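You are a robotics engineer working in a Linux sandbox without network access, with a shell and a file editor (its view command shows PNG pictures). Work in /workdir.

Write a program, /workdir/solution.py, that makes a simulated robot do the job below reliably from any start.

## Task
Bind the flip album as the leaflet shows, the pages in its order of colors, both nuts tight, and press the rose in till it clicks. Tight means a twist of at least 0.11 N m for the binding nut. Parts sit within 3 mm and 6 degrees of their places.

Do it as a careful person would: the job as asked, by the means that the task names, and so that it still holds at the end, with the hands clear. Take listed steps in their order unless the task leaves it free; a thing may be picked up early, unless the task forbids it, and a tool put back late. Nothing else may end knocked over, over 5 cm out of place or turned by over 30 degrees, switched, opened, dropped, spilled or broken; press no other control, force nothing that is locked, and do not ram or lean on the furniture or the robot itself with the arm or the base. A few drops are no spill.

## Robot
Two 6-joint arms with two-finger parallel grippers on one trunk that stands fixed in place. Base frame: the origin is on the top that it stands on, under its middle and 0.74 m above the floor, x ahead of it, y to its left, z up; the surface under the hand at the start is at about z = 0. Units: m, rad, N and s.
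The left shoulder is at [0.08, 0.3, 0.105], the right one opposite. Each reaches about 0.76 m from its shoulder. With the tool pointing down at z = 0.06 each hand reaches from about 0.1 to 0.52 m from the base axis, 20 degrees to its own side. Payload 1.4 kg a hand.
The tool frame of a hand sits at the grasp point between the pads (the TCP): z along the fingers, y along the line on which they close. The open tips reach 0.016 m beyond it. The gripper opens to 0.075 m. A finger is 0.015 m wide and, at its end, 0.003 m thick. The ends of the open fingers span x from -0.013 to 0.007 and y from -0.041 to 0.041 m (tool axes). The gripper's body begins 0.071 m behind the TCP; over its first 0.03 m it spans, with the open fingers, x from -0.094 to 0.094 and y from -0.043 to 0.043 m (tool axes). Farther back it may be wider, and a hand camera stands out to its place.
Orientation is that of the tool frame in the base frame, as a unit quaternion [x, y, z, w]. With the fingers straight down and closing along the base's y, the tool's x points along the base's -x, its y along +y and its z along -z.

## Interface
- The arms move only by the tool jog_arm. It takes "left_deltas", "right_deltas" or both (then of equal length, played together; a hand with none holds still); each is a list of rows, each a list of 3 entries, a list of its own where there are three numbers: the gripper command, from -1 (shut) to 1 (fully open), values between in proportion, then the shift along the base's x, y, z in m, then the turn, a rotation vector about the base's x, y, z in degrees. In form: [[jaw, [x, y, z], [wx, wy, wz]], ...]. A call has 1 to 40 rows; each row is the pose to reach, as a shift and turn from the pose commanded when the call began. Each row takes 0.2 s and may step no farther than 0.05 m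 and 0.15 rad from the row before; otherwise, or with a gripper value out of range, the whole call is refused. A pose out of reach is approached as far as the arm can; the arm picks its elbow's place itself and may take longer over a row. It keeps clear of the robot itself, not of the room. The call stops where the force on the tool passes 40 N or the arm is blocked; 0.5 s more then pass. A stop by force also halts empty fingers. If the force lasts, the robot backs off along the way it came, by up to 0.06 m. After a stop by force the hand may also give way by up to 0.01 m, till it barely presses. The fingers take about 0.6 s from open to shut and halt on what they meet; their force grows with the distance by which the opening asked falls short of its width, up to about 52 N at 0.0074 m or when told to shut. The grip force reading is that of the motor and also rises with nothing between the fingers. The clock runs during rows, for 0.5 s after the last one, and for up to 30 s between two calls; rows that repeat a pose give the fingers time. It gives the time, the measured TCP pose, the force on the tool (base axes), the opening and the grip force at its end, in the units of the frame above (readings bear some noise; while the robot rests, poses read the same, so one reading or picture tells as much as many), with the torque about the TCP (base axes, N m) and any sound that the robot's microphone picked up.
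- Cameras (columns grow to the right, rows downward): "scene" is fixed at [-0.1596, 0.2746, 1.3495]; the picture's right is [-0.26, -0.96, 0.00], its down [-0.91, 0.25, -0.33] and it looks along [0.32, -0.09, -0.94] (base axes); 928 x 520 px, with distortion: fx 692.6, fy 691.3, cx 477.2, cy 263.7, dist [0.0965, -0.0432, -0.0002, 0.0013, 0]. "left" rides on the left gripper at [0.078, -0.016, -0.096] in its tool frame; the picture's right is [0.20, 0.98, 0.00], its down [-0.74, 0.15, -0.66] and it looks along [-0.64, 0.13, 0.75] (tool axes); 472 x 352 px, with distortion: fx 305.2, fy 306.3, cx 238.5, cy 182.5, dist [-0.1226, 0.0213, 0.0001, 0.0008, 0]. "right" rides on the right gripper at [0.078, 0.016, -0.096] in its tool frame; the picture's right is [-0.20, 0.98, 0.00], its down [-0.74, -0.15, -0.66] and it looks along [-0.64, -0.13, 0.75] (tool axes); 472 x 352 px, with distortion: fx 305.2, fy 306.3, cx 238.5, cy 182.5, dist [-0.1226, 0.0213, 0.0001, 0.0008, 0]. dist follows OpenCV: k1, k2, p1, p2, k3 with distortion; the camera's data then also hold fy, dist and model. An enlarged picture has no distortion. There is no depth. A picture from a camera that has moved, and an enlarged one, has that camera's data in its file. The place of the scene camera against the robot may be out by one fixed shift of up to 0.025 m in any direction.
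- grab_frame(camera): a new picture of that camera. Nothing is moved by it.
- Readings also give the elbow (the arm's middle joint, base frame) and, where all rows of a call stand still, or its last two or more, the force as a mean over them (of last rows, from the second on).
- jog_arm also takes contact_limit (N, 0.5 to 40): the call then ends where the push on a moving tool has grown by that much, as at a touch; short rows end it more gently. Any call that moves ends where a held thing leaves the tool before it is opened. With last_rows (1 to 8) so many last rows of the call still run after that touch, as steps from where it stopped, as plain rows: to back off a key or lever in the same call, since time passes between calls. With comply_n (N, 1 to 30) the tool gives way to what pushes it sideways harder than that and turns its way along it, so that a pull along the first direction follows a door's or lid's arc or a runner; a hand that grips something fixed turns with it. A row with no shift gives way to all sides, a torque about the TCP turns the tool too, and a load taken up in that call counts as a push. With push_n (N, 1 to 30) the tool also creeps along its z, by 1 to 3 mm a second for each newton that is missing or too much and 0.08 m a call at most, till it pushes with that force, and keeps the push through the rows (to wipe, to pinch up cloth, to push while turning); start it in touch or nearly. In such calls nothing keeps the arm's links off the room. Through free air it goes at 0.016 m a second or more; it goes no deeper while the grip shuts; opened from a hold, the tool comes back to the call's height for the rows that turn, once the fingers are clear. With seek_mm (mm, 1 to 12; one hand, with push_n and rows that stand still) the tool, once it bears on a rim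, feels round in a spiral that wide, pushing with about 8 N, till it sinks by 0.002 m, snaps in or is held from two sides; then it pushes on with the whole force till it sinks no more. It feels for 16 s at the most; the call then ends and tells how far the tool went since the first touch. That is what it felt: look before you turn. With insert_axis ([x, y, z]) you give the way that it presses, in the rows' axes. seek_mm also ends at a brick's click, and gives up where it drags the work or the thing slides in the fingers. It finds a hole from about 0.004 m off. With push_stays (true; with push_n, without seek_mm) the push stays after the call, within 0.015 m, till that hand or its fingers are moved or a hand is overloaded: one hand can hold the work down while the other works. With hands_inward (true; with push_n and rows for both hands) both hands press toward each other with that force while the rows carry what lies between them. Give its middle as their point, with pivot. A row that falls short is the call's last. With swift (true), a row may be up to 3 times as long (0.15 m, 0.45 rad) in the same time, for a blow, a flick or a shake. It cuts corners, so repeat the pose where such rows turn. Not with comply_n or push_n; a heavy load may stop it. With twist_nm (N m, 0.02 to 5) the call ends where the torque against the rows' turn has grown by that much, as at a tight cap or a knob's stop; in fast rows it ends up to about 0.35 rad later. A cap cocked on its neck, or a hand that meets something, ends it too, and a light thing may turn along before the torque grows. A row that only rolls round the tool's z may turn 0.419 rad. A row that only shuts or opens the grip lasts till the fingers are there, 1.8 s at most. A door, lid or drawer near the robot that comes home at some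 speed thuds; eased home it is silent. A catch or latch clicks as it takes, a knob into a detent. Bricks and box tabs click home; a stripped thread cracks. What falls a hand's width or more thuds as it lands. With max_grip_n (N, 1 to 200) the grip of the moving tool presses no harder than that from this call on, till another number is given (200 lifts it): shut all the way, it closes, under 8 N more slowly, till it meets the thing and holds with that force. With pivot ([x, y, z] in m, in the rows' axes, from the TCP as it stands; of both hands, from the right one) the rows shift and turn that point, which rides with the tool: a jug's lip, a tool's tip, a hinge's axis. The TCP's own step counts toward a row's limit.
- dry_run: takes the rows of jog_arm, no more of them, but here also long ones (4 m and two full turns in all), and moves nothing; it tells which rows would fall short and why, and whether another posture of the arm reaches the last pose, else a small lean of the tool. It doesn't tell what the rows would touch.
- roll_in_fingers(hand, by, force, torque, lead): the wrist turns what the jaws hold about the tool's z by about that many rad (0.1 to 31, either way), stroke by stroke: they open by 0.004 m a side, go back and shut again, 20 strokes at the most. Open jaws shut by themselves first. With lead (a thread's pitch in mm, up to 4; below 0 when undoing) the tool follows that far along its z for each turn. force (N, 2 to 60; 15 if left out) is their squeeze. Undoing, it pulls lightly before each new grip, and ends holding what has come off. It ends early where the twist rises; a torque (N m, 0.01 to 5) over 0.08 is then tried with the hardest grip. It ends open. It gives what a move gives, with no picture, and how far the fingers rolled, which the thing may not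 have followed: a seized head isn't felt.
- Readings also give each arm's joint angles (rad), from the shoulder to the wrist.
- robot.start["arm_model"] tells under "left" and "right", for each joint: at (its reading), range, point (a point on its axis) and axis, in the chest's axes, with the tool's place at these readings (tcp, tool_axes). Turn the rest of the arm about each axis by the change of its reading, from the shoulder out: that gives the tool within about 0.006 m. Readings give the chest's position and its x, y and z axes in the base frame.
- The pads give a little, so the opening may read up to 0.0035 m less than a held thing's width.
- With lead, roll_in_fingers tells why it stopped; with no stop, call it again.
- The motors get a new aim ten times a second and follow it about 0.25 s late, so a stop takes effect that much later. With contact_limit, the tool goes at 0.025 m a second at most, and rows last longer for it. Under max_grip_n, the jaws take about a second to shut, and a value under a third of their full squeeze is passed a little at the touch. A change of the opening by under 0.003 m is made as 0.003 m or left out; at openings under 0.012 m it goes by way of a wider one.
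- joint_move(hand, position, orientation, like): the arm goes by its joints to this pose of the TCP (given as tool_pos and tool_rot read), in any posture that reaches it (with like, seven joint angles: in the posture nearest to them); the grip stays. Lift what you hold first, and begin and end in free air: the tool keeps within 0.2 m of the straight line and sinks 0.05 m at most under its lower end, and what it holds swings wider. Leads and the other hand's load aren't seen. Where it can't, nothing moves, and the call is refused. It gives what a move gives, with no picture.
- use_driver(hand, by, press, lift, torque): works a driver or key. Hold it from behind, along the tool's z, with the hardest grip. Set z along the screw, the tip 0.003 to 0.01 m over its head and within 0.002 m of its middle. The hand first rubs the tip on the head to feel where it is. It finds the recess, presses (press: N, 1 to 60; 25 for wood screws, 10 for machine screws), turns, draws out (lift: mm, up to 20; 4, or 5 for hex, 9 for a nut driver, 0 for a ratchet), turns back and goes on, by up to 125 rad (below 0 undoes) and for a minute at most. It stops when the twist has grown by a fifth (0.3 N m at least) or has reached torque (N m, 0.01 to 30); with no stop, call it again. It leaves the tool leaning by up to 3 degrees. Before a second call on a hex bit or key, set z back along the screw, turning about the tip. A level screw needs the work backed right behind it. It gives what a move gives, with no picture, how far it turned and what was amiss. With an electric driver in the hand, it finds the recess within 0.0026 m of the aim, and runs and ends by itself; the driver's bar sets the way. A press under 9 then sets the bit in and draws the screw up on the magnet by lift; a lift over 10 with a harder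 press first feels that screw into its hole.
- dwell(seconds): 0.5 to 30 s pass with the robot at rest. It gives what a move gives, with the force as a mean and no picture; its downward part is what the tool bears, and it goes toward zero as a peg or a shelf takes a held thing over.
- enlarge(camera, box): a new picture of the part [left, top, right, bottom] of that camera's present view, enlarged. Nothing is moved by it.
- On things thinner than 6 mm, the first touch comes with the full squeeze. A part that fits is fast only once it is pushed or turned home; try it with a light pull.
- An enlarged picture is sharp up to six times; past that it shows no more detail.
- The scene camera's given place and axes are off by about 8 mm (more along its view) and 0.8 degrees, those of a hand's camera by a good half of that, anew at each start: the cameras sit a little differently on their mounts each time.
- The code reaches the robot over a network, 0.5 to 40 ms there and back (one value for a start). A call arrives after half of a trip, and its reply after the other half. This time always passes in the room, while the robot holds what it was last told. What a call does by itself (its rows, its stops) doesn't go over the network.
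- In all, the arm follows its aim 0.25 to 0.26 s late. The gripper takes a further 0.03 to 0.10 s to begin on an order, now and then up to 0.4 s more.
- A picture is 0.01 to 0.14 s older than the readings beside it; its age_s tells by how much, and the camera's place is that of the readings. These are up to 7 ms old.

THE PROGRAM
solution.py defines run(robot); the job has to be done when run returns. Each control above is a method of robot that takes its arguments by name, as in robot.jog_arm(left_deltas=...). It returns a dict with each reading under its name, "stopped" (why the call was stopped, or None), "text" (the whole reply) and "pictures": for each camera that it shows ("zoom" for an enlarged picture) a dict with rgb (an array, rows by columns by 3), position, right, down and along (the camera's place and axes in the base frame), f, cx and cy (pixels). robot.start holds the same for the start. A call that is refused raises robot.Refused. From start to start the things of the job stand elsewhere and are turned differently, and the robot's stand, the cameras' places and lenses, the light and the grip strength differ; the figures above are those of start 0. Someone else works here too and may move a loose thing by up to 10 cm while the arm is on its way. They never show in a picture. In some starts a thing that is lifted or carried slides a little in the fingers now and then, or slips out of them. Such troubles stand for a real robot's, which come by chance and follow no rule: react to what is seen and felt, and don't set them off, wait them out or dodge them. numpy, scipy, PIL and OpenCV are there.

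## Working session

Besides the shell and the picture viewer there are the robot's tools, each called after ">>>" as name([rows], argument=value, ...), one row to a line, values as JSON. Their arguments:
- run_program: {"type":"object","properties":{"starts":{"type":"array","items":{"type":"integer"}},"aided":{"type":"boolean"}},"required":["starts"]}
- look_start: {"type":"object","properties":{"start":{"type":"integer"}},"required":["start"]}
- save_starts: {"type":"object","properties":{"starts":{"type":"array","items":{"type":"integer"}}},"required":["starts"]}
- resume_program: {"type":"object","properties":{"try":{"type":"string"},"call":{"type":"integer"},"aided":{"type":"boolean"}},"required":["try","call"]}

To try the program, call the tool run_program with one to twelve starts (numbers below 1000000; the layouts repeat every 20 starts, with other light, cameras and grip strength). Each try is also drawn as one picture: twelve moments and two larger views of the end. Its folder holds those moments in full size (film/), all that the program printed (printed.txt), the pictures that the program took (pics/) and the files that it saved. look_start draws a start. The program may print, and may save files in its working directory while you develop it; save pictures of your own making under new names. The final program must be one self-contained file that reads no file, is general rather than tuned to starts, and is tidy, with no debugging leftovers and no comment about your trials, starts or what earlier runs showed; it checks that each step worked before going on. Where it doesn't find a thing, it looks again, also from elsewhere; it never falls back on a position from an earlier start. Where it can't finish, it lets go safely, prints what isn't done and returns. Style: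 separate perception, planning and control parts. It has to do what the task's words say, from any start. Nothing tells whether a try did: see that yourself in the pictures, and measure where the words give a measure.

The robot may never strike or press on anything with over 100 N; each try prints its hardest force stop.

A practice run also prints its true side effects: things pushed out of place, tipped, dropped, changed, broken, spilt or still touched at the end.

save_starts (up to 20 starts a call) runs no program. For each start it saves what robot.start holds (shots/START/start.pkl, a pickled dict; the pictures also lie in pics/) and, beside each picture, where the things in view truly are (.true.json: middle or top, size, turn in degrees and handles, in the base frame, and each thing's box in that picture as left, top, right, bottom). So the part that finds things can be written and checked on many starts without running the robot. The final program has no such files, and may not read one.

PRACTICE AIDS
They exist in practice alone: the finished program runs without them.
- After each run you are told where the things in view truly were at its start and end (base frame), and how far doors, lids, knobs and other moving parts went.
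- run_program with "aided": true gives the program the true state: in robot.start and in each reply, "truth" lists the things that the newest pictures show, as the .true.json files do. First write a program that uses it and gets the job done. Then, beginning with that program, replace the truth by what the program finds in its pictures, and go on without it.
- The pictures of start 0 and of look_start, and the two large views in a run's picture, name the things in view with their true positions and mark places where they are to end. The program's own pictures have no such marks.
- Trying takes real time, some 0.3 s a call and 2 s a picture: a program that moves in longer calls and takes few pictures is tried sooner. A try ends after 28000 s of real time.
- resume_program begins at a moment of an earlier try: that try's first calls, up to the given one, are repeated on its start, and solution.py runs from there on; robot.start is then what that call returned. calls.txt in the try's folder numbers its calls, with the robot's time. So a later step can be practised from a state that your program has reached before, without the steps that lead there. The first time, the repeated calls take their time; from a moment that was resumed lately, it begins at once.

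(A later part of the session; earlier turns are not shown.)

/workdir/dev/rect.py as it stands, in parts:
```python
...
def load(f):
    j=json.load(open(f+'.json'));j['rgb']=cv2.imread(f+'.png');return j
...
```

```bash
cd /workdir && ls -la . dev src runs && cat src/*.py
```

```text
.:
total 44
drwxr-xr-x  9 agent agent 4096 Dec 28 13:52 .
drwxr-xr-x 22 root  root  4096 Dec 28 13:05 ..
drwxr-xr-x  2 agent agent 4096 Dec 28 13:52 dev
drwxr-xr-x  2 agent agent 4096 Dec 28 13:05 pics
drwxr-xr-x 10 agent agent 4096 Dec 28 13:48 runs
drwxr-xr-x 22 agent agent 4096 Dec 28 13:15 shots
-rw-r--r--  1 agent agent 5143 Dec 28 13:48 solution.py
drwxr-xr-x  2 agent agent 4096 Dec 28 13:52 src
drwxr-xr-x  3 agent agent 4096 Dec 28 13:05 start0
drwxr-xr-x  2 agent agent 4096 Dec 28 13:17 v

dev:
total 72
drwxr-xr-x 2 agent agent 4096 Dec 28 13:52 .
drwxr-xr-x 9 agent agent 4096 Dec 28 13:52 ..
-rw-r--r-- 1 agent agent 2525 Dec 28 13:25 cal1.py
-rw-r--r-- 1 agent agent 2140 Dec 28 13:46 cal2.py
-rw-r--r-- 1 agent agent 1908 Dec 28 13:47 cal3.py
-rw-r--r-- 1 agent agent 2357 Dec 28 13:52 cal4.py
-rw-r--r-- 1 agent agent 1236 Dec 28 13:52 colstat.py
-rw-r--r-- 1 agent agent  853 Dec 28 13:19 e1.py
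-rw-r--r-- 1 agent agent 1680 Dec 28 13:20 e2.py
-rw-r--r-- 1 agent agent 2025 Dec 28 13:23 e3.py
-rw-r--r-- 1 agent agent 1952 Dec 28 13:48 e4.py
-rw-r--r-- 1 agent agent 4801 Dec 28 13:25 fit0.py
-rw-r--r-- 1 agent agent 1770 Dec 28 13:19 kin0.py
-rw-r--r-- 1 agent agent  888 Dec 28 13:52 load.py
-rw-r--r-- 1 agent agent  703 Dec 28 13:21 mont.py
-rw-r--r-- 1 agent agent  520 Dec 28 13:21 rect.py
-rw-r--r-- 1 agent agent 1421 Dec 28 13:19 x0.py

runs:
total 40
drwxr-xr-x 10 agent agent 4096 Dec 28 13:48 .
drwxr-xr-x  9 agent agent 4096 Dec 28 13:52 ..
drwxr-xr-x  3 agent agent 4096 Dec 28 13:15 002_start1
drwxr-xr-x  4 agent agent 4096 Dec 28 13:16 003_start18
drwxr-xr-x  4 agent agent 4096 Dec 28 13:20 004_start1
drwxr-xr-x  4 agent agent 4096 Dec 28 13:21 005_start1
drwxr-xr-x  4 agent agent 4096 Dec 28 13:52 006_start1
drwxr-xr-x  4 agent agent 4096 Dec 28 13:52 006_start12
drwxr-xr-x  4 agent agent 4096 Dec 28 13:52 006_start16
drwxr-xr-x  4 agent agent 4096 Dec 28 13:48 007_start16

src:
total 32
drwxr-xr-x 2 agent agent 4096 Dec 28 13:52 .
drwxr-xr-x 9 agent agent 4096 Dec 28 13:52 ..
-rw-r--r-- 1 agent agent 2515 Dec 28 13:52 a_geometry.py
-rw-r--r-- 1 agent agent 4053 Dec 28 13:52 b_parts.py
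-rw-r--r-- 1 agent agent  930 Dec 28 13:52 c_colour.py
-rw-r--r-- 1 agent agent 9489 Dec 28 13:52 c_view.py
"""Binds the flip album: stacks spacers, pages and cover on the posts, tightens both nuts, presses the rose in.

Parts of this file: geometry, part models, perception, calibration, planning, control, the job.
Poses are 4 x 4 matrices in metres. The world frame has the table top at z = 0.
"""
import cv2
import numpy as np
from scipy.spatial.transform import Rotation

# ---------------------------------------------------------------------------------------------- geometry

MM = 1e-3
DEG = np.pi / 180
EX, EY, EZ = np.eye(3)


def turn(vector):
    return cv2.Rodrigues(np.asarray(vector, float))[0]


def turn_vector(rotation):
    return Rotation.from_matrix(rotation).as_rotvec()


def pose(rotation=None, position=(0, 0, 0)):
    result = np.eye(4)
    if rotation is not None:
        result[:3, :3] = rotation
    result[:3, 3] = position
    return result


def flat_pose(x, y, z, yaw):
    return pose(turn(EZ * yaw), (x, y, z))


def inverse(p):
    return pose(p[:3, :3].T, -p[:3, :3].T @ p[:3, 3])


def apply(p, points):
    return np.asarray(points, float) @ p[:3, :3].T + p[:3, 3]


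def shifted(p, offset):
    return pose(p[:3, :3], p[:3, 3] + offset)


def raised(p, height):
    return shifted(p, EZ * height)


def pose_from(vector):
    return pose(turn(vector[3:]), vector[:3])


def pose_vector(p):
    return np.r_[p[:3, 3], turn_vector(p[:3, :3])]


def between(a, b, part):
    rotation = turn(turn_vector(b[:3, :3] @ a[:3, :3].T) * part) @ a[:3, :3]
    return pose(rotation, a[:3, 3] + (b[:3, 3] - a[:3, 3]) * part)


def nearest_rotation(matrix):
    u, _, vt = np.linalg.svd(matrix)
    return u @ vt


def yaw_of(p):
    return np.arctan2(p[1, 0], p[0, 0])


def tilt_of(p):
    return np.arccos(np.clip(p[2, 2], -1, 1))


def levelled(p, z=None):
    return flat_pose(p[0, 3], p[1, 3], p[2, 3] if z is None else z, yaw_of(p))


def wrap(angle):
    return (angle + np.pi) % (2 * np.pi) - np.pi


def unit(vector):
    return vector / (np.linalg.norm(vector, axis=-1, keepdims=True) + 1e-12)


def length(vector):
    return float(np.linalg.norm(vector))


def skew(v):
    return np.array([[0, -v[2], v[1]], [v[2], 0, -v[0]], [-v[1], v[0], 0]])


def adjoint(p):
    """Carries a small motion (shift, turn) from the frame p to the frame that p is given in."""
    result = np.zeros((6, 6))
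    result[:3, :3] = result[3:, 3:] = p[:3, :3]
    result[:3, 3:] = skew(p[:3, 3]) @ p[:3, :3]
    return result


def pose_information(*spreads):
    return np.diag(1 / np.square(spreads))


# ------------------------------------------------------------------------------------------- part models
# A part's frame lies in the middle of its underside: x along it, y toward its spine, z up.

MAT_TOP = 6 * MM
REST_TOP = 15 * MM
HALF_LENGTH = 65 * MM
HOLE_X = 45 * MM
HOLE_Y = 20 * MM
POST_TOP = 53 * MM
ROSE_HOLE = np.array([40, -10, 4]) * MM
TAB_Y = {"pink": 16, "yellow": 7.25, "green": -1.5, "blue": -10.25, "purple": -19}


class Edges:
    """Points on the edges of a part, each with the direction in which the part's own colour lies.

    An edge on a step has a second height, which is the one seen when the wall of the step faces the camera.
    """

    def __init__(self, rows):
        self.rows = rows
        self.points = rows[:, :3] * MM
        self.inward = np.c_[rows[:, 3:5], np.zeros(len(rows))]
        self.wall = rows[:, 5] * MM
        self.on_print = rows[:, 6] > 0

    @staticmethod
    def line(a, b, z, inward, wall=0.0, on_print=False):
        a, b = np.array(a, float), np.array(b, float)
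        count = max(2, int(length(b - a) / 2.5))
        along = (np.arange(count)[:, None] + 0.5) / count
        return np.c_[a + (b - a) * along, np.tile([z, *inward, wall, on_print], (count, 1))]

    @staticmethod
    def box(x0, x1, y0, y1, z, corner, colour_inside=True, **more):
        s = 1 if colour_inside else -1
        return np.vstack([Edges.line((x0 + corner, y0), (x1 - corner, y0), z, (0, s), **more),
                          Edges.line((x0 + corner, y1), (x1 - corner, y1), z, (0, -s), **more),
                          Edges.line((x0, y0 + corner), (x0, y1 - corner), z, (s, 0), **more),
                          Edges.line((x1, y0 + corner), (x1, y1 - corner), z, (-s, 0), **more)])

    @staticmethod
    def hole(x, y, radius, z):
        angle = np.arange(14) * 2 * np.pi / 14
        out = np.c_[np.cos(angle), np.sin(angle)]
        return np.c_[out * radius + (x, y), np.full(14, z), out, np.zeros((14, 2))]


class Board:
    """A flat part: cover, page or spacer. Sizes are given in mm."""

    def __init__(self, name, colour, half_width, thickness, panel=0.0, light=None):
        self.name, self.colour = name, colour
        self.half_width, self.thickness, self.height = half_width * MM, thickness * MM, (thickness + panel) * MM
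        self.light = None if light is None else np.array(light) * MM
        self.hole_y = 0.0 if name == "spacer" else HOLE_Y
        outline = Edges.box(-65, 65, -half_width, half_width, thickness, 1.5 if name == "spacer" else 5, wall=thickness)
        rows = [outline]
        if name != "back":
            rows += [Edges.hole(x, self.hole_y / MM, 2.9, thickness) for x in (-45, 45)]
        if name in TAB_Y:
            rows[0] = outline[(outline[:, 0] < 64.9) | (np.abs(outline[:, 1] - TAB_Y[name]) > 7.5)]
            top = thickness + panel + 0.5
            rows.append(Edges.box(-54.3, 54.3, -19.2, 9.2, top, 2, on_print=True))
            rows.append(Edges.box(-56, 56, -21, 11, top, 2, False, wall=panel, on_print=True))
        elif name == "back":
            rows.append(Edges.box(-56, 56, -21, 11, thickness + panel + 0.5, 2, False, wall=panel, on_print=True))
        elif name == "front":
            rows.append(Edges.hole(40, -10, 3.5, thickness))
            rows.append(Edges.box(-57.8, 19.1, -19.85, 1.85, thickness + 0.75, 3, False, on_print=True))
        self.edges = Edges(np.vstack(rows))

    def corners(self, margin=0.0):
        x, y = HALF_LENGTH + margin, self.half_width + margin
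        return np.array([(sx * x, sy * y, z) for z in (0, self.thickness) for sx in (-1, 1) for sy in (-1, 1)])

    def holes(self):
        return np.array([(x, self.hole_y, 0) for x in (-HOLE_X, HOLE_X)])


BOARDS = {board.name: board for board in (
    Board("back", "maroon", 28, 4, 4, light=(-56, 56, -21, 11)),
    Board("front", "maroon", 28, 4, light=(-58, 19, -20, 2)),
    Board("spacer", "wood", 8, 4),
    Board("purple", "purple", 28, 3),
    *(Board(name, name, 28, 3, 4) for name in ("pink", "yellow", "green", "blue")))}


# Hue with its spread in degrees, least saturation, least chroma.
COLOURS = {"maroon": (350, 24, 0.30, 0.07), "pink": (350, 24, 0.22, 0.09), "yellow": (49, 11, 0.40, 0.16),
           "green": (110, 38, 0.20, 0.08), "blue": (213, 16, 0.29, 0.13), "purple": (275, 26, 0.22, 0.08),
           "wood": (32, 11, 0.32, 0.11), "brass": (41, 13, 0.48, 0.08)}


def hue_saturation_value(colours):
    hsv = cv2.cvtColor(np.asarray(colours, np.float32).reshape(1, -1, 3) / 255, cv2.COLOR_RGB2HSV)
    return np.moveaxis(hsv.reshape(np.shape(colours)), -1, 0)


def ramp(values, middle, width):
    return np.clip((values - middle) / width + 0.5, 0, 1)


def colour_score(colours, name):
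    hue, spread, saturation, chroma = COLOURS[name]
    h, s, v = hue_saturation_value(colours)
    off = np.abs((h - hue + 180) % 360 - 180)
    return ramp(-off, -spread, 0.6 * spread) * ramp(s, saturation, 0.1) * ramp(s * v, chroma, 0.6 * chroma)


# -------------------------------------------------------------------------------------------- perception

class View:
    """One picture with its lens, the camera's pose in the world and a mask of what the hand hides."""

    def __init__(self, picture, camera=None):
        self.rgb = np.ascontiguousarray(picture["rgb"])
        self.image = self.rgb.astype(np.float32)
        self.height, self.width = self.rgb.shape[:2]
        self.focal = np.array([picture["f"], picture.get("fy", picture["f"])], float)
        self.centre = np.array([picture["cx"], picture["cy"]], float)
        self.dist = np.array(picture.get("dist", np.zeros(5)), float)
        axes = nearest_rotation(np.array([picture["right"], picture["down"], picture["along"]], float).T)
        self.reported = pose(axes, picture["position"])
        self.camera = self.reported if camera is None else camera
        self.hidden = np.zeros((self.height, self.width), np.uint8)
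        self.joints = None

    def pixels(self, points):
        """Projects points given in the camera's frame."""
        depth = np.maximum(points[..., 2], 1e-3)
        x, y = points[..., 0] / depth, points[..., 1] / depth
        k1, k2, p1, p2, k3 = self.dist
        r2 = np.minimum(x * x + y * y, 1.6)
        gain = 1 + r2 * (k1 + r2 * (k2 + r2 * k3))
        bent = np.stack([x * gain + 2 * p1 * x * y + p2 * (r2 + 2 * x * x),
                         y * gain + p1 * (r2 + 2 * y * y) + 2 * p2 * x * y], -1)
        return bent * self.focal + self.centre

    def project(self, points):
        return self.pixels(apply(inverse(self.camera), points))

    def rays(self, pixels):
        """Unit rays in the camera's frame."""
        lens = np.array([[self.focal[0], 0, self.centre[0]], [0, self.focal[1], self.centre[1]], [0, 0, 1]])
        flat = cv2.undistortPoints(np.asarray(pixels, float).reshape(-1, 1, 2), lens, self.dist)[:, 0]
        return unit(np.c_[flat, np.ones(len(flat))])

    def on_plane(self, pixels, z):
        rays = self.rays(pixels) @ self.camera[:3, :3].T
        return self.camera[:3, 3] + rays * ((z - self.camera[2, 3]) / np.minimum(rays[:, 2], -1e-3))[:, None]

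    def sample(self, pixels, image=None):
        image = self.image if image is None else image
        grid = pixels.reshape(len(pixels), -1, 2).astype(np.float32)
        values = cv2.remap(image, grid[..., 0], grid[..., 1], cv2.INTER_LINEAR, borderMode=cv2.BORDER_REPLICATE)
        return values.reshape(pixels.shape[:-1] + image.shape[2:])

    def shows(self, pixels, border=4, hidden=None):
        hidden = self.hidden if hidden is None else hidden
        u, v = pixels[..., 0], pixels[..., 1]
        inside = (u > border) & (u < self.width - 1 - border) & (v > border) & (v < self.height - 1 - border)
        return inside & (hidden[np.clip(v, 0, self.height - 1).astype(int), np.clip(u, 0, self.width - 1).astype(int)] == 0)

    def hide(self, points, margin=3, mask=None):
        """Masks the convex hull of points given in the camera's frame."""
        mask = self.hidden if mask is None else mask
        hull = cv2.convexHull(np.clip(self.pixels(points), -4000, 4000).round().astype(np.int32))
        cv2.fillConvexPoly(mask, hull, 1)
        cv2.polylines(mask, [hull], True, 1, 2 * margin + 1)


def edge_profiles(view, pixels, normals, reach):
    """Colours across edges in steps of half a pixel, from 3 pixels before the reach to 3 beyond it."""
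    steps = np.arange(-reach - 3, reach + 3.01, 0.5)
    along = np.c_[-normals[:, 1], normals[:, 0]]
    grid = (pixels[:, None, None] + steps[None, :, None, None] * normals[:, None, None]
            + np.array([-1, 0, 1])[None, None, :, None] * along[:, None, None])
    return view.sample(grid).mean(2)


def strongest_edges(profiles, likeness, reach):
    """Offset and strength of the clearest step in each profile that has the wanted colour just before it."""
    slope = np.linalg.norm(profiles[:, 2:] - profiles[:, :-2], axis=2)
    offsets = np.arange(-reach, reach + 0.01, 0.5)
    step = slope[:, 5:-5]
    score = (np.minimum(step, 30) + 0.02 * step) * likeness[:, 3:-9] * np.exp(-0.5 * (offsets / reach) ** 2)
    rows, best = np.arange(len(score))[:, None], score.argmax(1) + 5
    for _ in range(2):
        best = np.clip(best + slope[rows, best[:, None] + [-1, 0, 1]].argmax(1) - 1, 3, slope.shape[1] - 4)
    peak = slope[rows, best[:, None] + np.arange(-3, 4)]
    peak = np.maximum(peak - 0.5 * peak[:, 3:4], 0)
    return (best - 5) * 0.5 - reach + peak @ (np.arange(-3, 4) * 0.5) / (peak.sum(1) + 1e-6), score.max(1)


def colour_likeness(colours, wanted):
    """Near 1 for the wanted colour, also in shade."""
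    ratio = np.log(colours + 12) - np.log(wanted + 12)
    shade = ratio.mean(-1)
    return np.exp(-((ratio - shade[..., None]) ** 2).sum(-1) / 0.22 ** 2 - (shade / 0.7) ** 2)


class Matches:
    """Model points with the picture edges found for them."""

    FIELDS = ("points", "targets", "normals", "weights", "expected")

    def __init__(self, points, targets, normals, weights, expected):
        self.points, self.targets, self.normals = points, targets, normals
        self.weights, self.expected = weights, expected

    @staticmethod
    def joined(many):
        return Matches(*(np.concatenate([getattr(m, field) for m in many]) for field in Matches.FIELDS))

    def errors(self, view, seen):
        return ((self.targets - view.pixels(apply(seen, self.points))) * self.normals).sum(1)

    def slopes(self, view, seen):
        """How each error falls with a small shift and turn of the model in its own frame."""
        points = apply(seen, self.points)
        base = view.pixels(points)
        shift = np.stack([((view.pixels(points + seen[:3, axis] * 1e-5) - base) * self.normals).sum(1) / 1e-5
                          for axis in range(3)], 1)
        return np.c_[shift, np.cross(self.points, shift)]


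def match_board(view, board, seen, reach, place=None, hidden=None):
    """Looks for the edges of a board that lies at place within a model which the camera sees at seen."""
    place = np.eye(4) if place is None else place
    edges, where = board.edges, seen @ place
    toward = inverse(where)[:3, 3] - edges.points
    outward = np.where(edges.on_print[:, None], edges.inward, -edges.inward)
    wall_seen = (edges.wall > 0) & ((toward * outward).sum(1) > 0)
    points = edges.points - np.outer(np.where(wall_seen & edges.on_print, edges.wall + 0.5 * MM, 0), EZ)
    pixels = view.pixels(apply(where, points))
    along = unit(view.pixels(apply(where, points + np.cross(EZ, edges.inward) * 1e-4)) - pixels)
    normals = np.c_[-along[:, 1], along[:, 0]]
    inside = view.pixels(apply(where, points + edges.inward * 1e-4)) - pixels
    normals *= -np.sign((inside * normals).sum(1))[:, None]
    expected = view.shows(pixels, hidden=hidden) & (toward[:, 2] > 0.15 * np.linalg.norm(toward, axis=1))
    colours = view.sample((pixels - normals * (reach / 2 + 2.5))[:, None])[:, 0]
    plain = expected & ~edges.on_print & (colour_score(colours, board.colour) > 0.3)
    if plain.sum() < 6:
        return Matches(apply(place, points), pixels, normals, np.zeros(len(points)), expected)
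    profiles = edge_profiles(view, pixels, normals, reach)
    offsets, strength = strongest_edges(profiles, colour_likeness(profiles, np.median(colours[plain], 0)), reach)
    wall_width = np.abs(((view.pixels(apply(where, points - np.outer(edges.wall, EZ))) - pixels) * normals).sum(1))
    weights = np.where(wall_seen & (wall_width > 0.5), 0.2, 1.0) * np.where(edges.on_print, 0.5, 1.0)
    return Matches(apply(place, points), pixels + normals * offsets[:, None], normals,
                   weights * (expected & (strength > 2.5)), expected)


class Fit:
    """A model's pose in the camera's frame, with how well the picture bears it out."""

    def __init__(self, view, seen, matches):
        self.view, self.seen, self.matches = view, seen, matches
        self.errors = matches.errors(view, seen)
        self.good = (matches.weights > 0) & (np.abs(self.errors) < 0.9)
        self.count = int(self.good.sum())
        self.share = self.count / max(1, int(matches.expected.sum()))
        self.extent = self.count / len(self.good)
        slopes = matches.slopes(view, seen)
        self.information = slopes.T @ (slopes * (matches.weights * self.good)[:, None]) / EDGE_NOISE ** 2

    @property
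    def world(self):
        return self.view.camera @ self.seen


EDGE_NOISE = 0.7
LOOSE_PRIOR = pose_information(0.03, 0.03, 0.03, 0.15, 0.15, 0.3)


def fit_edges(view, match, seen, reaches, prior=None, information=LOOSE_PRIOR):
    """Moves a model till its edges lie on those in the picture. match(seen, reach) finds the edges."""
    prior = seen if prior is None else prior
    for reach in reaches:
        matches = match(seen, reach)
        for scale in (reach, 0.6 * reach, 0.4 * reach):
            errors, slopes = matches.errors(view, seen), matches.slopes(view, seen)
            weights = matches.weights / (1 + (errors / scale) ** 2) ** 2 / EDGE_NOISE ** 2
            pull = slopes.T @ (weights * errors) + information @ pose_vector(inverse(seen) @ prior)
            seen = seen @ pose_from(np.linalg.solve(slopes.T @ (slopes * weights[:, None]) + information, pull))
    return Fit(view, seen, matches)


def fit_board(view, board, seen, reaches=(8, 5, 3, 2), **prior):
    return fit_edges(view, lambda at, reach: match_board(view, board, at, reach), seen, reaches, **prior)
```

```bash
cd /workdir && cat dev/kin0.py dev/x0.py dev/cal2.py dev/load.py dev/cal1.py dev/cal4.py
```

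```text
import numpy as np, cv2, pickle
from scipy.spatial.transform import Rotation as Rot
def rotv(v): return cv2.Rodrigues(np.asarray(v,float))[0]
def logr(R): return Rot.from_matrix(R).as_rotvec()
def pose(R,p):
    T=np.eye(4);T[:3,:3]=R;T[:3,3]=p;return T
def inv(T): return pose(T[:3,:3].T,-T[:3,:3].T@T[:3,3])
def ortho(R):
    u,_,vt=np.linalg.svd(R);return u@vt
class Kin:
    IDX=[0,1,3,4,5,6]
    def __init__(s,start,side):
        m=start['arm_model'][side];c=np.array(start['chest position'])
        s.q0=np.array(m['at'])[s.IDX];s.lim=np.array(m['range'])[s.IDX]
        s.pt=np.array(m['point'])[s.IDX]+c;a=np.array(m['axis'])[s.IDX];s.ax=a/np.linalg.norm(a,axis=1)[:,None]
        s.T0=pose(ortho(np.array(m['tool_axes']).T),np.array(m['tcp'])+c)
    def chain(s,q):
        T=np.eye(4);P=[];A=[]
        for i in range(6):
            P.append(T[:3,:3]@s.pt[i]+T[:3,3]);A.append(T[:3,:3]@s.ax[i])
            R=rotv(s.ax[i]*(q[i]-s.q0[i]));T=T@pose(R,s.pt[i]-R@s.pt[i])
        return T@s.T0,np.array(P),np.array(A)
    def fk(s,q): return s.chain(q)[0]
    def jac(s,q):
        T,P,A=s.chain(q);return T,np.vstack([np.cross(A,T[:3,3]-P).T,A.T])
    def ik(s,G,q=None):
        q=s.q0.copy() if q is None else np.array(q,float)
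        for it in range(60):
            T,J=s.jac(q);e=np.r_[G[:3,3]-T[:3,3],logr(G[:3,:3]@T[:3,:3].T)]
            if np.linalg.norm(e)<1e-6: return q
            d=np.linalg.solve(J.T@J+1e-6*np.eye(6),J.T@e);q+=d*min(1,0.4/np.abs(d).max())
        return None
    def margin(s,q): return -9 if q is None else np.minimum(q-s.lim[:,0],s.lim[:,1]-q).min()
DOWN=np.diag([-1.,1,-1])
def tool(p,head=0,pitch=0,lean=0):
    return pose(rotv([0,0,np.radians(head)])@rotv([0,-np.radians(pitch),0])@rotv([np.radians(lean),0,0])@DOWN,p)
class A:
    def __init__(s,robot,side):
        s.r=robot;s.side=side;s.last=robot.start;s.C=s.T();s.jaw=1.0;s.K=Kin(robot.start,side)
    def T(s,r=None):
        r=r or s.last
        return pose(Rot.from_quat(r[s.side+'_tool_rot']).as_matrix(),r[s.side+'_tool_pos'])
    def q(s): return np.array(s.last[s.side+'_joint angles'])[Kin.IDX]
    def rows(s,Ts,jaw=None,**kw):
        if jaw is not None: s.jaw=jaw
        rows=[[float(s.jaw),(T[:3,3]-s.C[:3,3]).tolist(),np.degrees(logr(T[:3,:3]@s.C[:3,:3].T)).tolist()] for T in Ts]
        s.last=s.r.jog_arm(**{s.side+'_deltas':rows},**kw);s.C=Ts[-1].copy()
        if s.last['stopped']: print('STOP',s.last['stopped'])
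        for k in s.last:
            if 'reach' in k: print(k,s.last[k])
        return s.last
    def go(s,G,jaw=None,step=0.03,hold=0,**kw):
        dp=G[:3,3]-s.C[:3,3];w=logr(G[:3,:3]@s.C[:3,:3].T)
        n=int(max(1,np.ceil(np.linalg.norm(dp)/step),np.ceil(np.linalg.norm(w)/0.13)))
        Ts=[pose(rotv(w*i/n)@s.C[:3,:3],s.C[:3,3]+dp*i/n) for i in range(1,n+1)]+[G]*hold
        return s.rows(Ts,jaw,**kw)
    def err(s):
        T=s.T();return np.r_[(T[:3,3]-s.C[:3,3])*1e3,np.degrees(logr(T[:3,:3]@s.C[:3,:3].T))].round(2)
    def rep(s,tag=''):
        print(tag,'err',s.err(),'q',s.q(),'F',s.last[s.side+'_wrist_force'],'t',s.last['time'])
def shift(T,d): T=T.copy();T[:3,3]+=d;return T
np.set_printoptions(suppress=True,linewidth=200)
import sys; sys.path.insert(0,'dev')
from fit0 import *
from scipy.optimize import least_squares
np.set_printoptions(suppress=True,linewidth=200,precision=2)
def se3(x): return pose(rotv(x[3:]),x[:3])
X0=pose(ortho(np.array([[.2025,.9793,0],[-.7388,.1528,-.6565],[-.643,.133,.7543]]).T),[.0783,-.0162,-.096])
for run in sys.argv[1:]:
    D=pickle.load(open(run+'/res.pkl','rb'));K=Kin(D['start'],'left')
    R=[r for r in D['res'] if r['frac']>.68 and r['n']>300 and r['tag']=='cal']
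    for r in R:
        l=r['last'];r['T']=pose(Rot.from_quat(l['left_tool_rot']).as_matrix(),l['left_tool_pos'])
        r['F']=K.fk(r['q']);r['qq']=K.ik(r['T'],r['q'])
        T,P,A=K.chain(r['qq']);com=[(P[2]+P[1])/2,(P[3]+P[2])/2,P[3],P[4],(P[5]+T[:3,3])/2];m=[1.4,1.0,.4,.4,.7]
        r['tau']=np.array([sum(mm*np.cross(c-P[j],[0,0,-9.8])@A[j] for c,mm in list(zip(com,m))[max(j-1,0):]) for j in range(6)])
    print(run,len(R),'fk-read',np.std([(r['F'][:3,3]-r['T'][:3,3])*1e3 for r in R],0),np.mean([(r['F'][:3,3]-r['T'][:3,3])*1e3 for r in R],0))
    for mode in ('off','off+base','off+base+flex','tool+base','tool+base+off+flex+scale'):
        def f(x):
            out=[]
            for r in R:
                dq=np.zeros(6)
                if 'off' in mode: dq=dq+x[:6]
                if 'flex' in mode: dq=dq+x[18:24]*r['tau']
                if 'scale' in mode: dq=dq+x[24:30]*(r['qq']-K.q0)
                C=K.fk(r['qq']+dq)@se3(x[6:12])@X0
                if 'base' in mode: C=se3(x[12:18])@C
                c=ap(r['C'],np.array([0,-.05,.19]));c2=ap(C,np.array([0,-.05,.19]))
                out+=[(c2-c)*1e3,np.degrees(logr(C[:3,:3]@r['C'][:3,:3].T))*2]
            return np.r_[np.concatenate(out),x[:6]*2,x[6:9]*30,x[9:12]*20,x[12:15]*30,x[15:18]*10,x[18:]*5]
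        s=least_squares(f,np.zeros(30),loss='soft_l1');e=s.fun[:len(R)*6].reshape(-1,6)
        print(' ',mode,'rms',np.sqrt((e**2).mean(0))/[1,1,1,2,2,2],'\n     off',np.degrees(s.x[:6]),'eye',s.x[6:9]*1e3,np.degrees(s.x[9:12]),'base',s.x[12:15]*1e3,np.degrees(s.x[15:18]),'flex',np.degrees(s.x[18:24]) if 'flex' in mode else '',s.x[24:]*100 if 'scale' in mode else '')
import glob, pickle, sys, os, json, time
sys.path.insert(0,'/workdir/dev')
from mont import mont
_src=''.join(open(f).read() for f in sorted(glob.glob('/workdir/src/[a-y]_*.py')))
open('/tmp/_src.py','w').write(_src)
exec(compile(_src,'/tmp/_src.py','exec'))
np.set_printoptions(suppress=True,linewidth=200,precision=2)
def draw(view,fits,z=2,gamma=1.0):
    im=cv2.resize((255*(view.rgb[...,::-1]/255.)**gamma).astype(np.uint8),None,fx=z,fy=z,interpolation=cv2.INTER_CUBIC)
    for c in cv2.findContours(view.hidden,cv2.RETR_LIST,cv2.CHAIN_APPROX_SIMPLE)[0]: cv2.polylines(im,[c*z],True,(255,128,0),1)
    for f in fits:
        m=f.matches;P=view.pixels(apply(f.seen,m.points))
        for p,t,w,g,e in zip(P,m.targets,m.weights,f.good,m.expected):
            if e: cv2.circle(im,tuple((((t if g else p)+.5)*z-.5).round().astype(int)),1,(0,255,0) if g else (0,0,255),-1)
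    return im
import sys; sys.path.insert(0,'dev')
from fit0 import *
from mont import mont
np.set_printoptions(suppress=True,linewidth=200,precision=3)
def layout(th):
    pg=sorted([t for t in th if t['name']=='album page'],key=lambda t:t['centre'][1]);sp=[t for t in th if t['name']=='spacer strip'];fc=[t for t in th if t['name']=='front cover'][0]
    r=sorted(pg[:3],key=lambda t:t['centre'][0]);l=sorted(pg[3:],key=lambda t:t['centre'][0])
    A=[];B=[];names=[]
    for n,t,b in [('purple',r[0],(-.086,-.374)),('pink',r[1],(0,-.374)),('green',r[2],(.086,-.374)),('yellow',l[0],(-.086,-.004)),('blue',l[1],(.086,-.004)),('front',fc,(0,0))]+[('spacer',t,(.095,-.099-.043*i)) for i,t in enumerate(sorted(sp,key=lambda t:-t['centre'][1]))]:
        A.append(complex(*t['centre'][:2]));B.append(complex(*b));names.append(n)
    A=np.array(A);B=np.array(B);z=((A-A.mean())*np.conj(B-B.mean())).sum();z/=abs(z);C=(B-B.mean())*z+A.mean();yaw=np.angle(z)
    out=[]
    for n,c in zip(names,C):
        W=pose(rotv([0,0,yaw+(0 if n=='spacer' else -np.pi/2)]),[c.real,c.imag,0.015])
        if n in TAB: W=W@pose(np.eye(3),[-.004,0,0])
        out.append((n,W))
    return out
def coarse(V,items,X0):
    best=None
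    for a in (0,-.04,.04,-.08,.08):
      for b in (0,-.04,.04,-.08,.08):
        X,M=fit(V,items,pose(rotv([a,b,0]),[0,0,0])@X0,(10,6,3))
        if X is None: continue
        s=(M['ok']&(np.abs(M['r'])<.7)).sum()
        if best is None or s>best[0]: best=(s,X)
        if s>0.85*M['ok'].sum() and s>150: return X
    return best[1]
if __name__=='__main__':
  for run in sys.argv[1:]:
    D=pickle.load(open(run+'/out.pkl','rb'));lay=layout(D['start']['truth']);items=[(model(n),W) for n,W in lay]
    ims=[];res=[];corr=np.eye(4)
    for o in D['out']:
        if o['tag'] not in('cal','hys'): continue
        V=View(o['pic']);X=coarse(V,items,inv(V.T@corr));X,M=fit(V,items,X,(3,2,2))
        C=inv(X);good=M['ok']&(np.abs(M['r'])<.7)
        if good.sum()>.7*M['ok'].sum(): corr=inv(V.T)@C
        q=np.array(o['last']['left_joint angles'])[Kin.IDX]
        print(o['tag'],q,'dp',((C[:3,3]-V.T[:3,3])*1e3).round(1),'dr',np.degrees(logr(C[:3,:3]@V.T[:3,:3].T)).round(2),good.sum(),M['ok'].sum(),M['r'][good].std().round(2)) if run==sys.argv[1] else None
        ims.append(draw(V,M));res.append(dict(tag=o['tag'],q=q,C=C,read=V.T,last=o['last'],cmd=o['C'],M=M,frac=good.sum()/M['ok'].sum(),n=good.sum()))
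    pickle.dump(dict(res=res,start=D['start']),open(run+'/res.pkl','wb'))
    mont(ims[2::12][:4],'v/a.png',2,800)
from load import *
import kin0
from cal1 import layout
from scipy.optimize import least_squares
import collections
X0=pose(nearest_rotation(np.array([[.2025,.9793,0],[-.7388,.1528,-.6565],[-.643,.133,.7543]]).T),[.0783,-.0162,-.096])
acc=collections.defaultdict(list)
for run in sys.argv[1:]:
    D=pickle.load(open(run+'/out.pkl','rb'));RR=pickle.load(open(run+'/res.pkl','rb'));lay=layout(D['start']['truth']);K=kin0.Kin(D['start'],'left')
    R=[r for r in RR['res'] if r['frac']>.68 and r['n']>300 and r['tag']=='cal']
    def cam(x,q): return pose_from(x[12:18])@K.fk(q+x[:6])@pose_from(x[6:12])@X0
    x=least_squares(lambda x:np.r_[np.concatenate([pose_vector(inverse(r['C'])@cam(x,r['q']))*[1e3,1e3,1e3,200,200,200] for r in R]),x*10],np.zeros(18),loss='soft_l1').x
    out=[]
    for o in D['out']:
        if o['tag'] not in('cal','hys'): continue
        q=np.array(o['last']['left_joint angles'])[kin0.Kin.IDX];V=View(o['pic'],cam(x,q))
        f=fit_edges(V,lambda at,reach:Matches.joined([match_board(V,BOARDS[n],at,reach,W) for n,W in lay]),inverse(V.camera),(3,2,2),information=np.eye(6))
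        out.append(dict(tag=o['tag'],q=q,C=inverse(f.seen),read=V.reported,last=o['last'],n=f.count,info=f.information,sd=f.errors[f.good].std()))
        for n,W in lay:
            b=BOARDS[n];m=match_board(V,b,f.seen@W,2)
            if (m.weights>0).mean()<.7: continue
            J=m.slopes(V,f.seen@W);a=-(J[:,:3]*b.edges.inward).sum(1);e=m.errors(V,f.seen@W)
            for row,aa,bb,d,w in zip(b.edges.rows,a,J[:,2],e,m.weights):
                if w>0 and aa>900: acc[n if n in('spacer','front','purple') else 'page',int(row[6]),(round(row[0],1) if row[3] else 0,round(row[1],1) if row[4] else 0) if abs(row[3]*row[4])<1e-6 and (row[6] or row[5]) else ('hole%.0f'%(abs(row[1]-20)>5 and n=='front'),),w<.3].append((aa*1e-3,bb*1e-3,d))
    print(run,np.percentile([o['n'] for o in out],[0,10,50]),np.median([o['sd'] for o in out]))
    pickle.dump(dict(res=out,start=D['start']),open(run+'/res2.pkl','wb'))
for k,v in sorted(acc.items(),key=str):
    v=np.array(v);s=least_squares(lambda x:v[:,:2]@x-v[:,2],[0,0],loss='cauchy',f_scale=.3)
    if len(v)>150 and (k[1] or 'hole' in str(k[2])): print(k[0],k[1],[float(x) if not isinstance(x,str) else x for x in k[2]],int(k[3]),len(v),'out %.2f dz %.2f mad %.2f'%(*s.x,np.median(np.abs(s.fun))))
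```

View /workdir/start0/pics/000_scene.png

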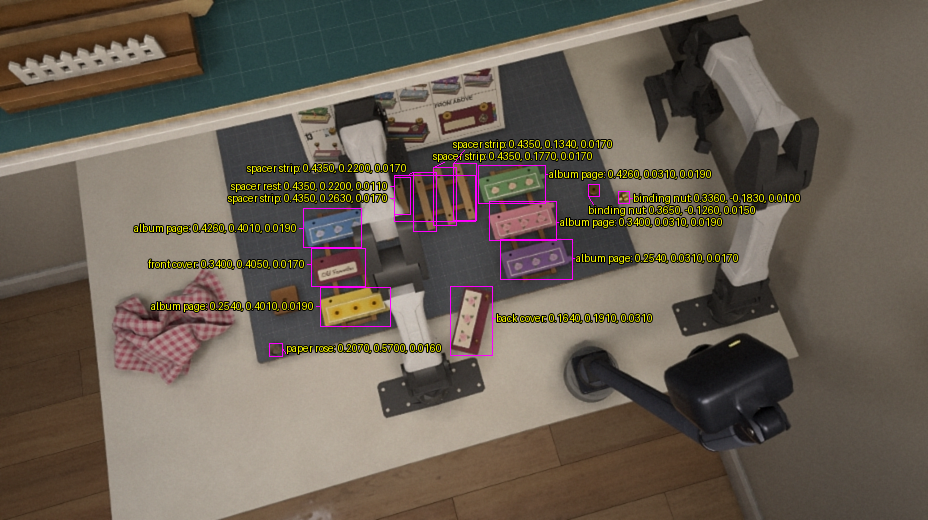

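```bash
cd /workdir && cat dev/e4.py; ls runs/007_start16/pics | head -50; python3 -c "
import json
d=json.load(open('shots/0/pics/'+[f for f in __import__('os').listdir('shots/0/pics') if 'scene.true' in f][0]))
for t in (d if isinstance(d,list) else d.get('things',d)): print(t)
"
```

```text
import pickle
def run(robot):
    L=A(robot,'left');R=A(robot,'right')
    out=[]
    def rec(r,cam,tag,arm):
        out.append(dict(tag=tag,pic=r['pictures'][cam],last={k:v for k,v in arm.last.items() if k!='pictures'},C=arm.C.copy()))
    def goj(arm,T):
        q=arm.K.ik(T,arm.q());q0=arm.K.ik(arm.C,arm.q());n=int(np.abs(q-q0).max()/0.08)+2
        assert arm.K.margin(q)>0.02,q
        Ts=[arm.K.fk(q0+(q-q0)*i/n) for i in range(1,n+1)]
        for k in range(0,n,38): arm.rows(Ts[k:k+38])
    def zoom(arm,P,half,tag):
        r=robot.grab_frame(camera=arm.side);rec(r,arm.side,tag,arm);p=r['pictures'][arm.side]
        d=np.array(P)-p['position'];u=p['cx']+p['f']*(d@p['right'])/(d@p['along']);v=p['cy']+p['f']*(d@p['down'])/(d@p['along'])
        rec(robot.enlarge(camera=arm.side,box=[int(u-half),int(v-half*.75),int(u+half),int(v+half*.75)]),'zoom',tag+'z',arm)
    L.go(tool([0.33,0.3,0.13]))
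    goj(L,tool([0.262,0.189,0.09],0,0));L.go(tool([0.262,0.189,0.075],0,0))
    zoom(L,[0.262+.012+.036,0.189-.016+.027,0.052],45,'post')
    L.go(tool([0.262,0.189,0.11],0,0));L.go(tool([0.32,0.33,0.11],0,0));L.go(tool([0.35,0.32,0.05],0,0))
    zoom(L,[0.345,0.312,0.019],55,'hole')
    L.go(tool([0.35,0.35,0.1],0,0));L.go(tool([0.44,0.43,0.08],0,10));L.go(tool([0.445,0.43,0.04],0,15))
    zoom(L,[0.48,0.43,0.016],45,'rose')
    R.go(tool([0.35,-0.25,0.1],0,0));R.go(tool([0.325,-0.19,0.04],0,15))
    zoom(R,[0.354,-0.193,0.015],45,'nut')
    p=robot.start['pictures']['scene']
    for P in ([0.48,0.43,0.016],[0.283,-0.182,0.015],[0.262+.012-.036,0.189-.016-.027,0.04]):
        d=np.array(P)-p['position'];u=p['cx']+p['f']*(d@p['right'])/(d@p['along']);v=p['cy']+p['f']*(d@p['down'])/(d@p['along'])
        L.go(tool([0.33,0.3,0.13]))
        rec(robot.enlarge(camera='scene',box=[int(u-75),int(v-42),int(u+75),int(v+42)]),'zoom','scene',L)
    pickle.dump(dict(out=out,start={k:v for k,v in robot.start.items()}),open('out.pkl','wb'))
000_left.json
000_left.png
000_right.json
000_right.png
000_scene.json
000_scene.png
004_left.json
004_left.png
005_zoom.json
005_zoom.png
010_left.json
010_left.png
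011_zoom.json
011_zoom.png
015_left.json
015_left.png
016_zoom.json
016_zoom.png
020_right.json
020_right.png
021_zoom.json
021_zoom.png
023_zoom.json
023_zoom.png
025_zoom.json
025_zoom.png
027_zoom.json
027_zoom.png
{'name': 'back cover', 'centre': [0.164, 0.191, 0.031], 'size': [0.13, 0.056, 0.053], 'yaw': 152.0, 'tilt': 4, 'foot_top_z': [0.0, 0.062], 'box': [450, 286, 492, 355]}
{'name': 'spacer strip', 'centre': [0.435, 0.306, 0.017], 'size': [0.13, 0.016, 0.004], 'yaw': 0.0, 'tilt': 0, 'foot_top_z': [0.015, 0.019]}
{'name': 'album page', 'centre': [0.34, 0.031, 0.019], 'size': [0.138, 0.056, 0.007], 'yaw': -90.0, 'tilt': 0, 'foot_top_z': [0.015, 0.022], 'box': [489, 201, 556, 240]}
{'name': 'spacer strip', 'centre': [0.435, 0.263, 0.017], 'size': [0.13, 0.016, 0.004], 'yaw': 0.0, 'tilt': 0, 'foot_top_z': [0.015, 0.019], 'box': [394, 177, 410, 214]}
{'name': 'album page', 'centre': [0.254, 0.401, 0.019], 'size': [0.138, 0.056, 0.007], 'yaw': -90.0, 'tilt': 0, 'foot_top_z': [0.015, 0.022], 'box': [320, 287, 390, 326]}
{'name': 'spacer strip', 'centre': [0.435, 0.22, 0.017], 'size': [0.13, 0.016, 0.004], 'yaw': 0.0, 'tilt': 0, 'foot_top_z': [0.015, 0.019], 'box': [413, 172, 436, 231]}
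{'name': 'album page', 'centre': [0.426, 0.031, 0.019], 'size': [0.138, 0.056, 0.007], 'yaw': -90.0, 'tilt': 0, 'foot_top_z': [0.015, 0.022], 'box': [478, 165, 545, 203]}
{'name': 'spacer strip', 'centre': [0.435, 0.177, 0.017], 'size': [0.13, 0.016, 0.004], 'yaw': 0.0, 'tilt': 0, 'foot_top_z': [0.015, 0.019], 'box': [433, 167, 456, 225]}
{'name': 'album page', 'centre': [0.426, 0.401, 0.019], 'size': [0.138, 0.056, 0.007], 'yaw': -90.0, 'tilt': 0, 'foot_top_z': [0.015, 0.022], 'box': [303, 208, 361, 247]}
{'name': 'spacer strip', 'centre': [0.435, 0.134, 0.017], 'size': [0.13, 0.016, 0.004], 'yaw': 0.0, 'tilt': 0, 'foot_top_z': [0.015, 0.019], 'box': [453, 163, 476, 220]}
{'name': 'album page', 'centre': [0.254, 0.031, 0.017], 'size': [0.138, 0.056, 0.003], 'yaw': -90.0, 'tilt': 0, 'foot_top_z': [0.015, 0.018], 'box': [500, 239, 572, 279]}
{'name': 'front cover', 'centre': [0.34, 0.405, 0.017], 'size': [0.13, 0.056, 0.004], 'yaw': -90.0, 'tilt': 0, 'foot_top_z': [0.015, 0.019], 'box': [311, 248, 365, 286]}
{'name': 'binding nut', 'centre': [0.365, -0.126, 0.015], 'size': [0.022, 0.022, 0.018], 'yaw': -45.0, 'tilt': 0, 'foot_top_z': [0.006, 0.024], 'box': [588, 184, 599, 196]}
{'name': 'binding nut', 'centre': [0.336, -0.183, 0.01], 'size': [0.022, 0.022, 0.018], 'yaw': 19.0, 'tilt': 72, 'foot_top_z': [-0.007, 0.028], 'box': [618, 191, 629, 203]}
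{'name': 'paper rose', 'centre': [0.207, 0.57, 0.016], 'size': [0.022, 0.022, 0.019], 'yaw': 97.0, 'tilt': 0, 'foot_top_z': [0.006, 0.025], 'box': [269, 343, 282, 356]}
{'name': 'spacer rest', 'centre': [0.435, 0.22, 0.011], 'size': [0.2, 0.07, 0.009], 'yaw': -90.0, 'tilt': 0, 'foot_top_z': [0.006, 0.015], 'box': [394, 175, 475, 221]}
```

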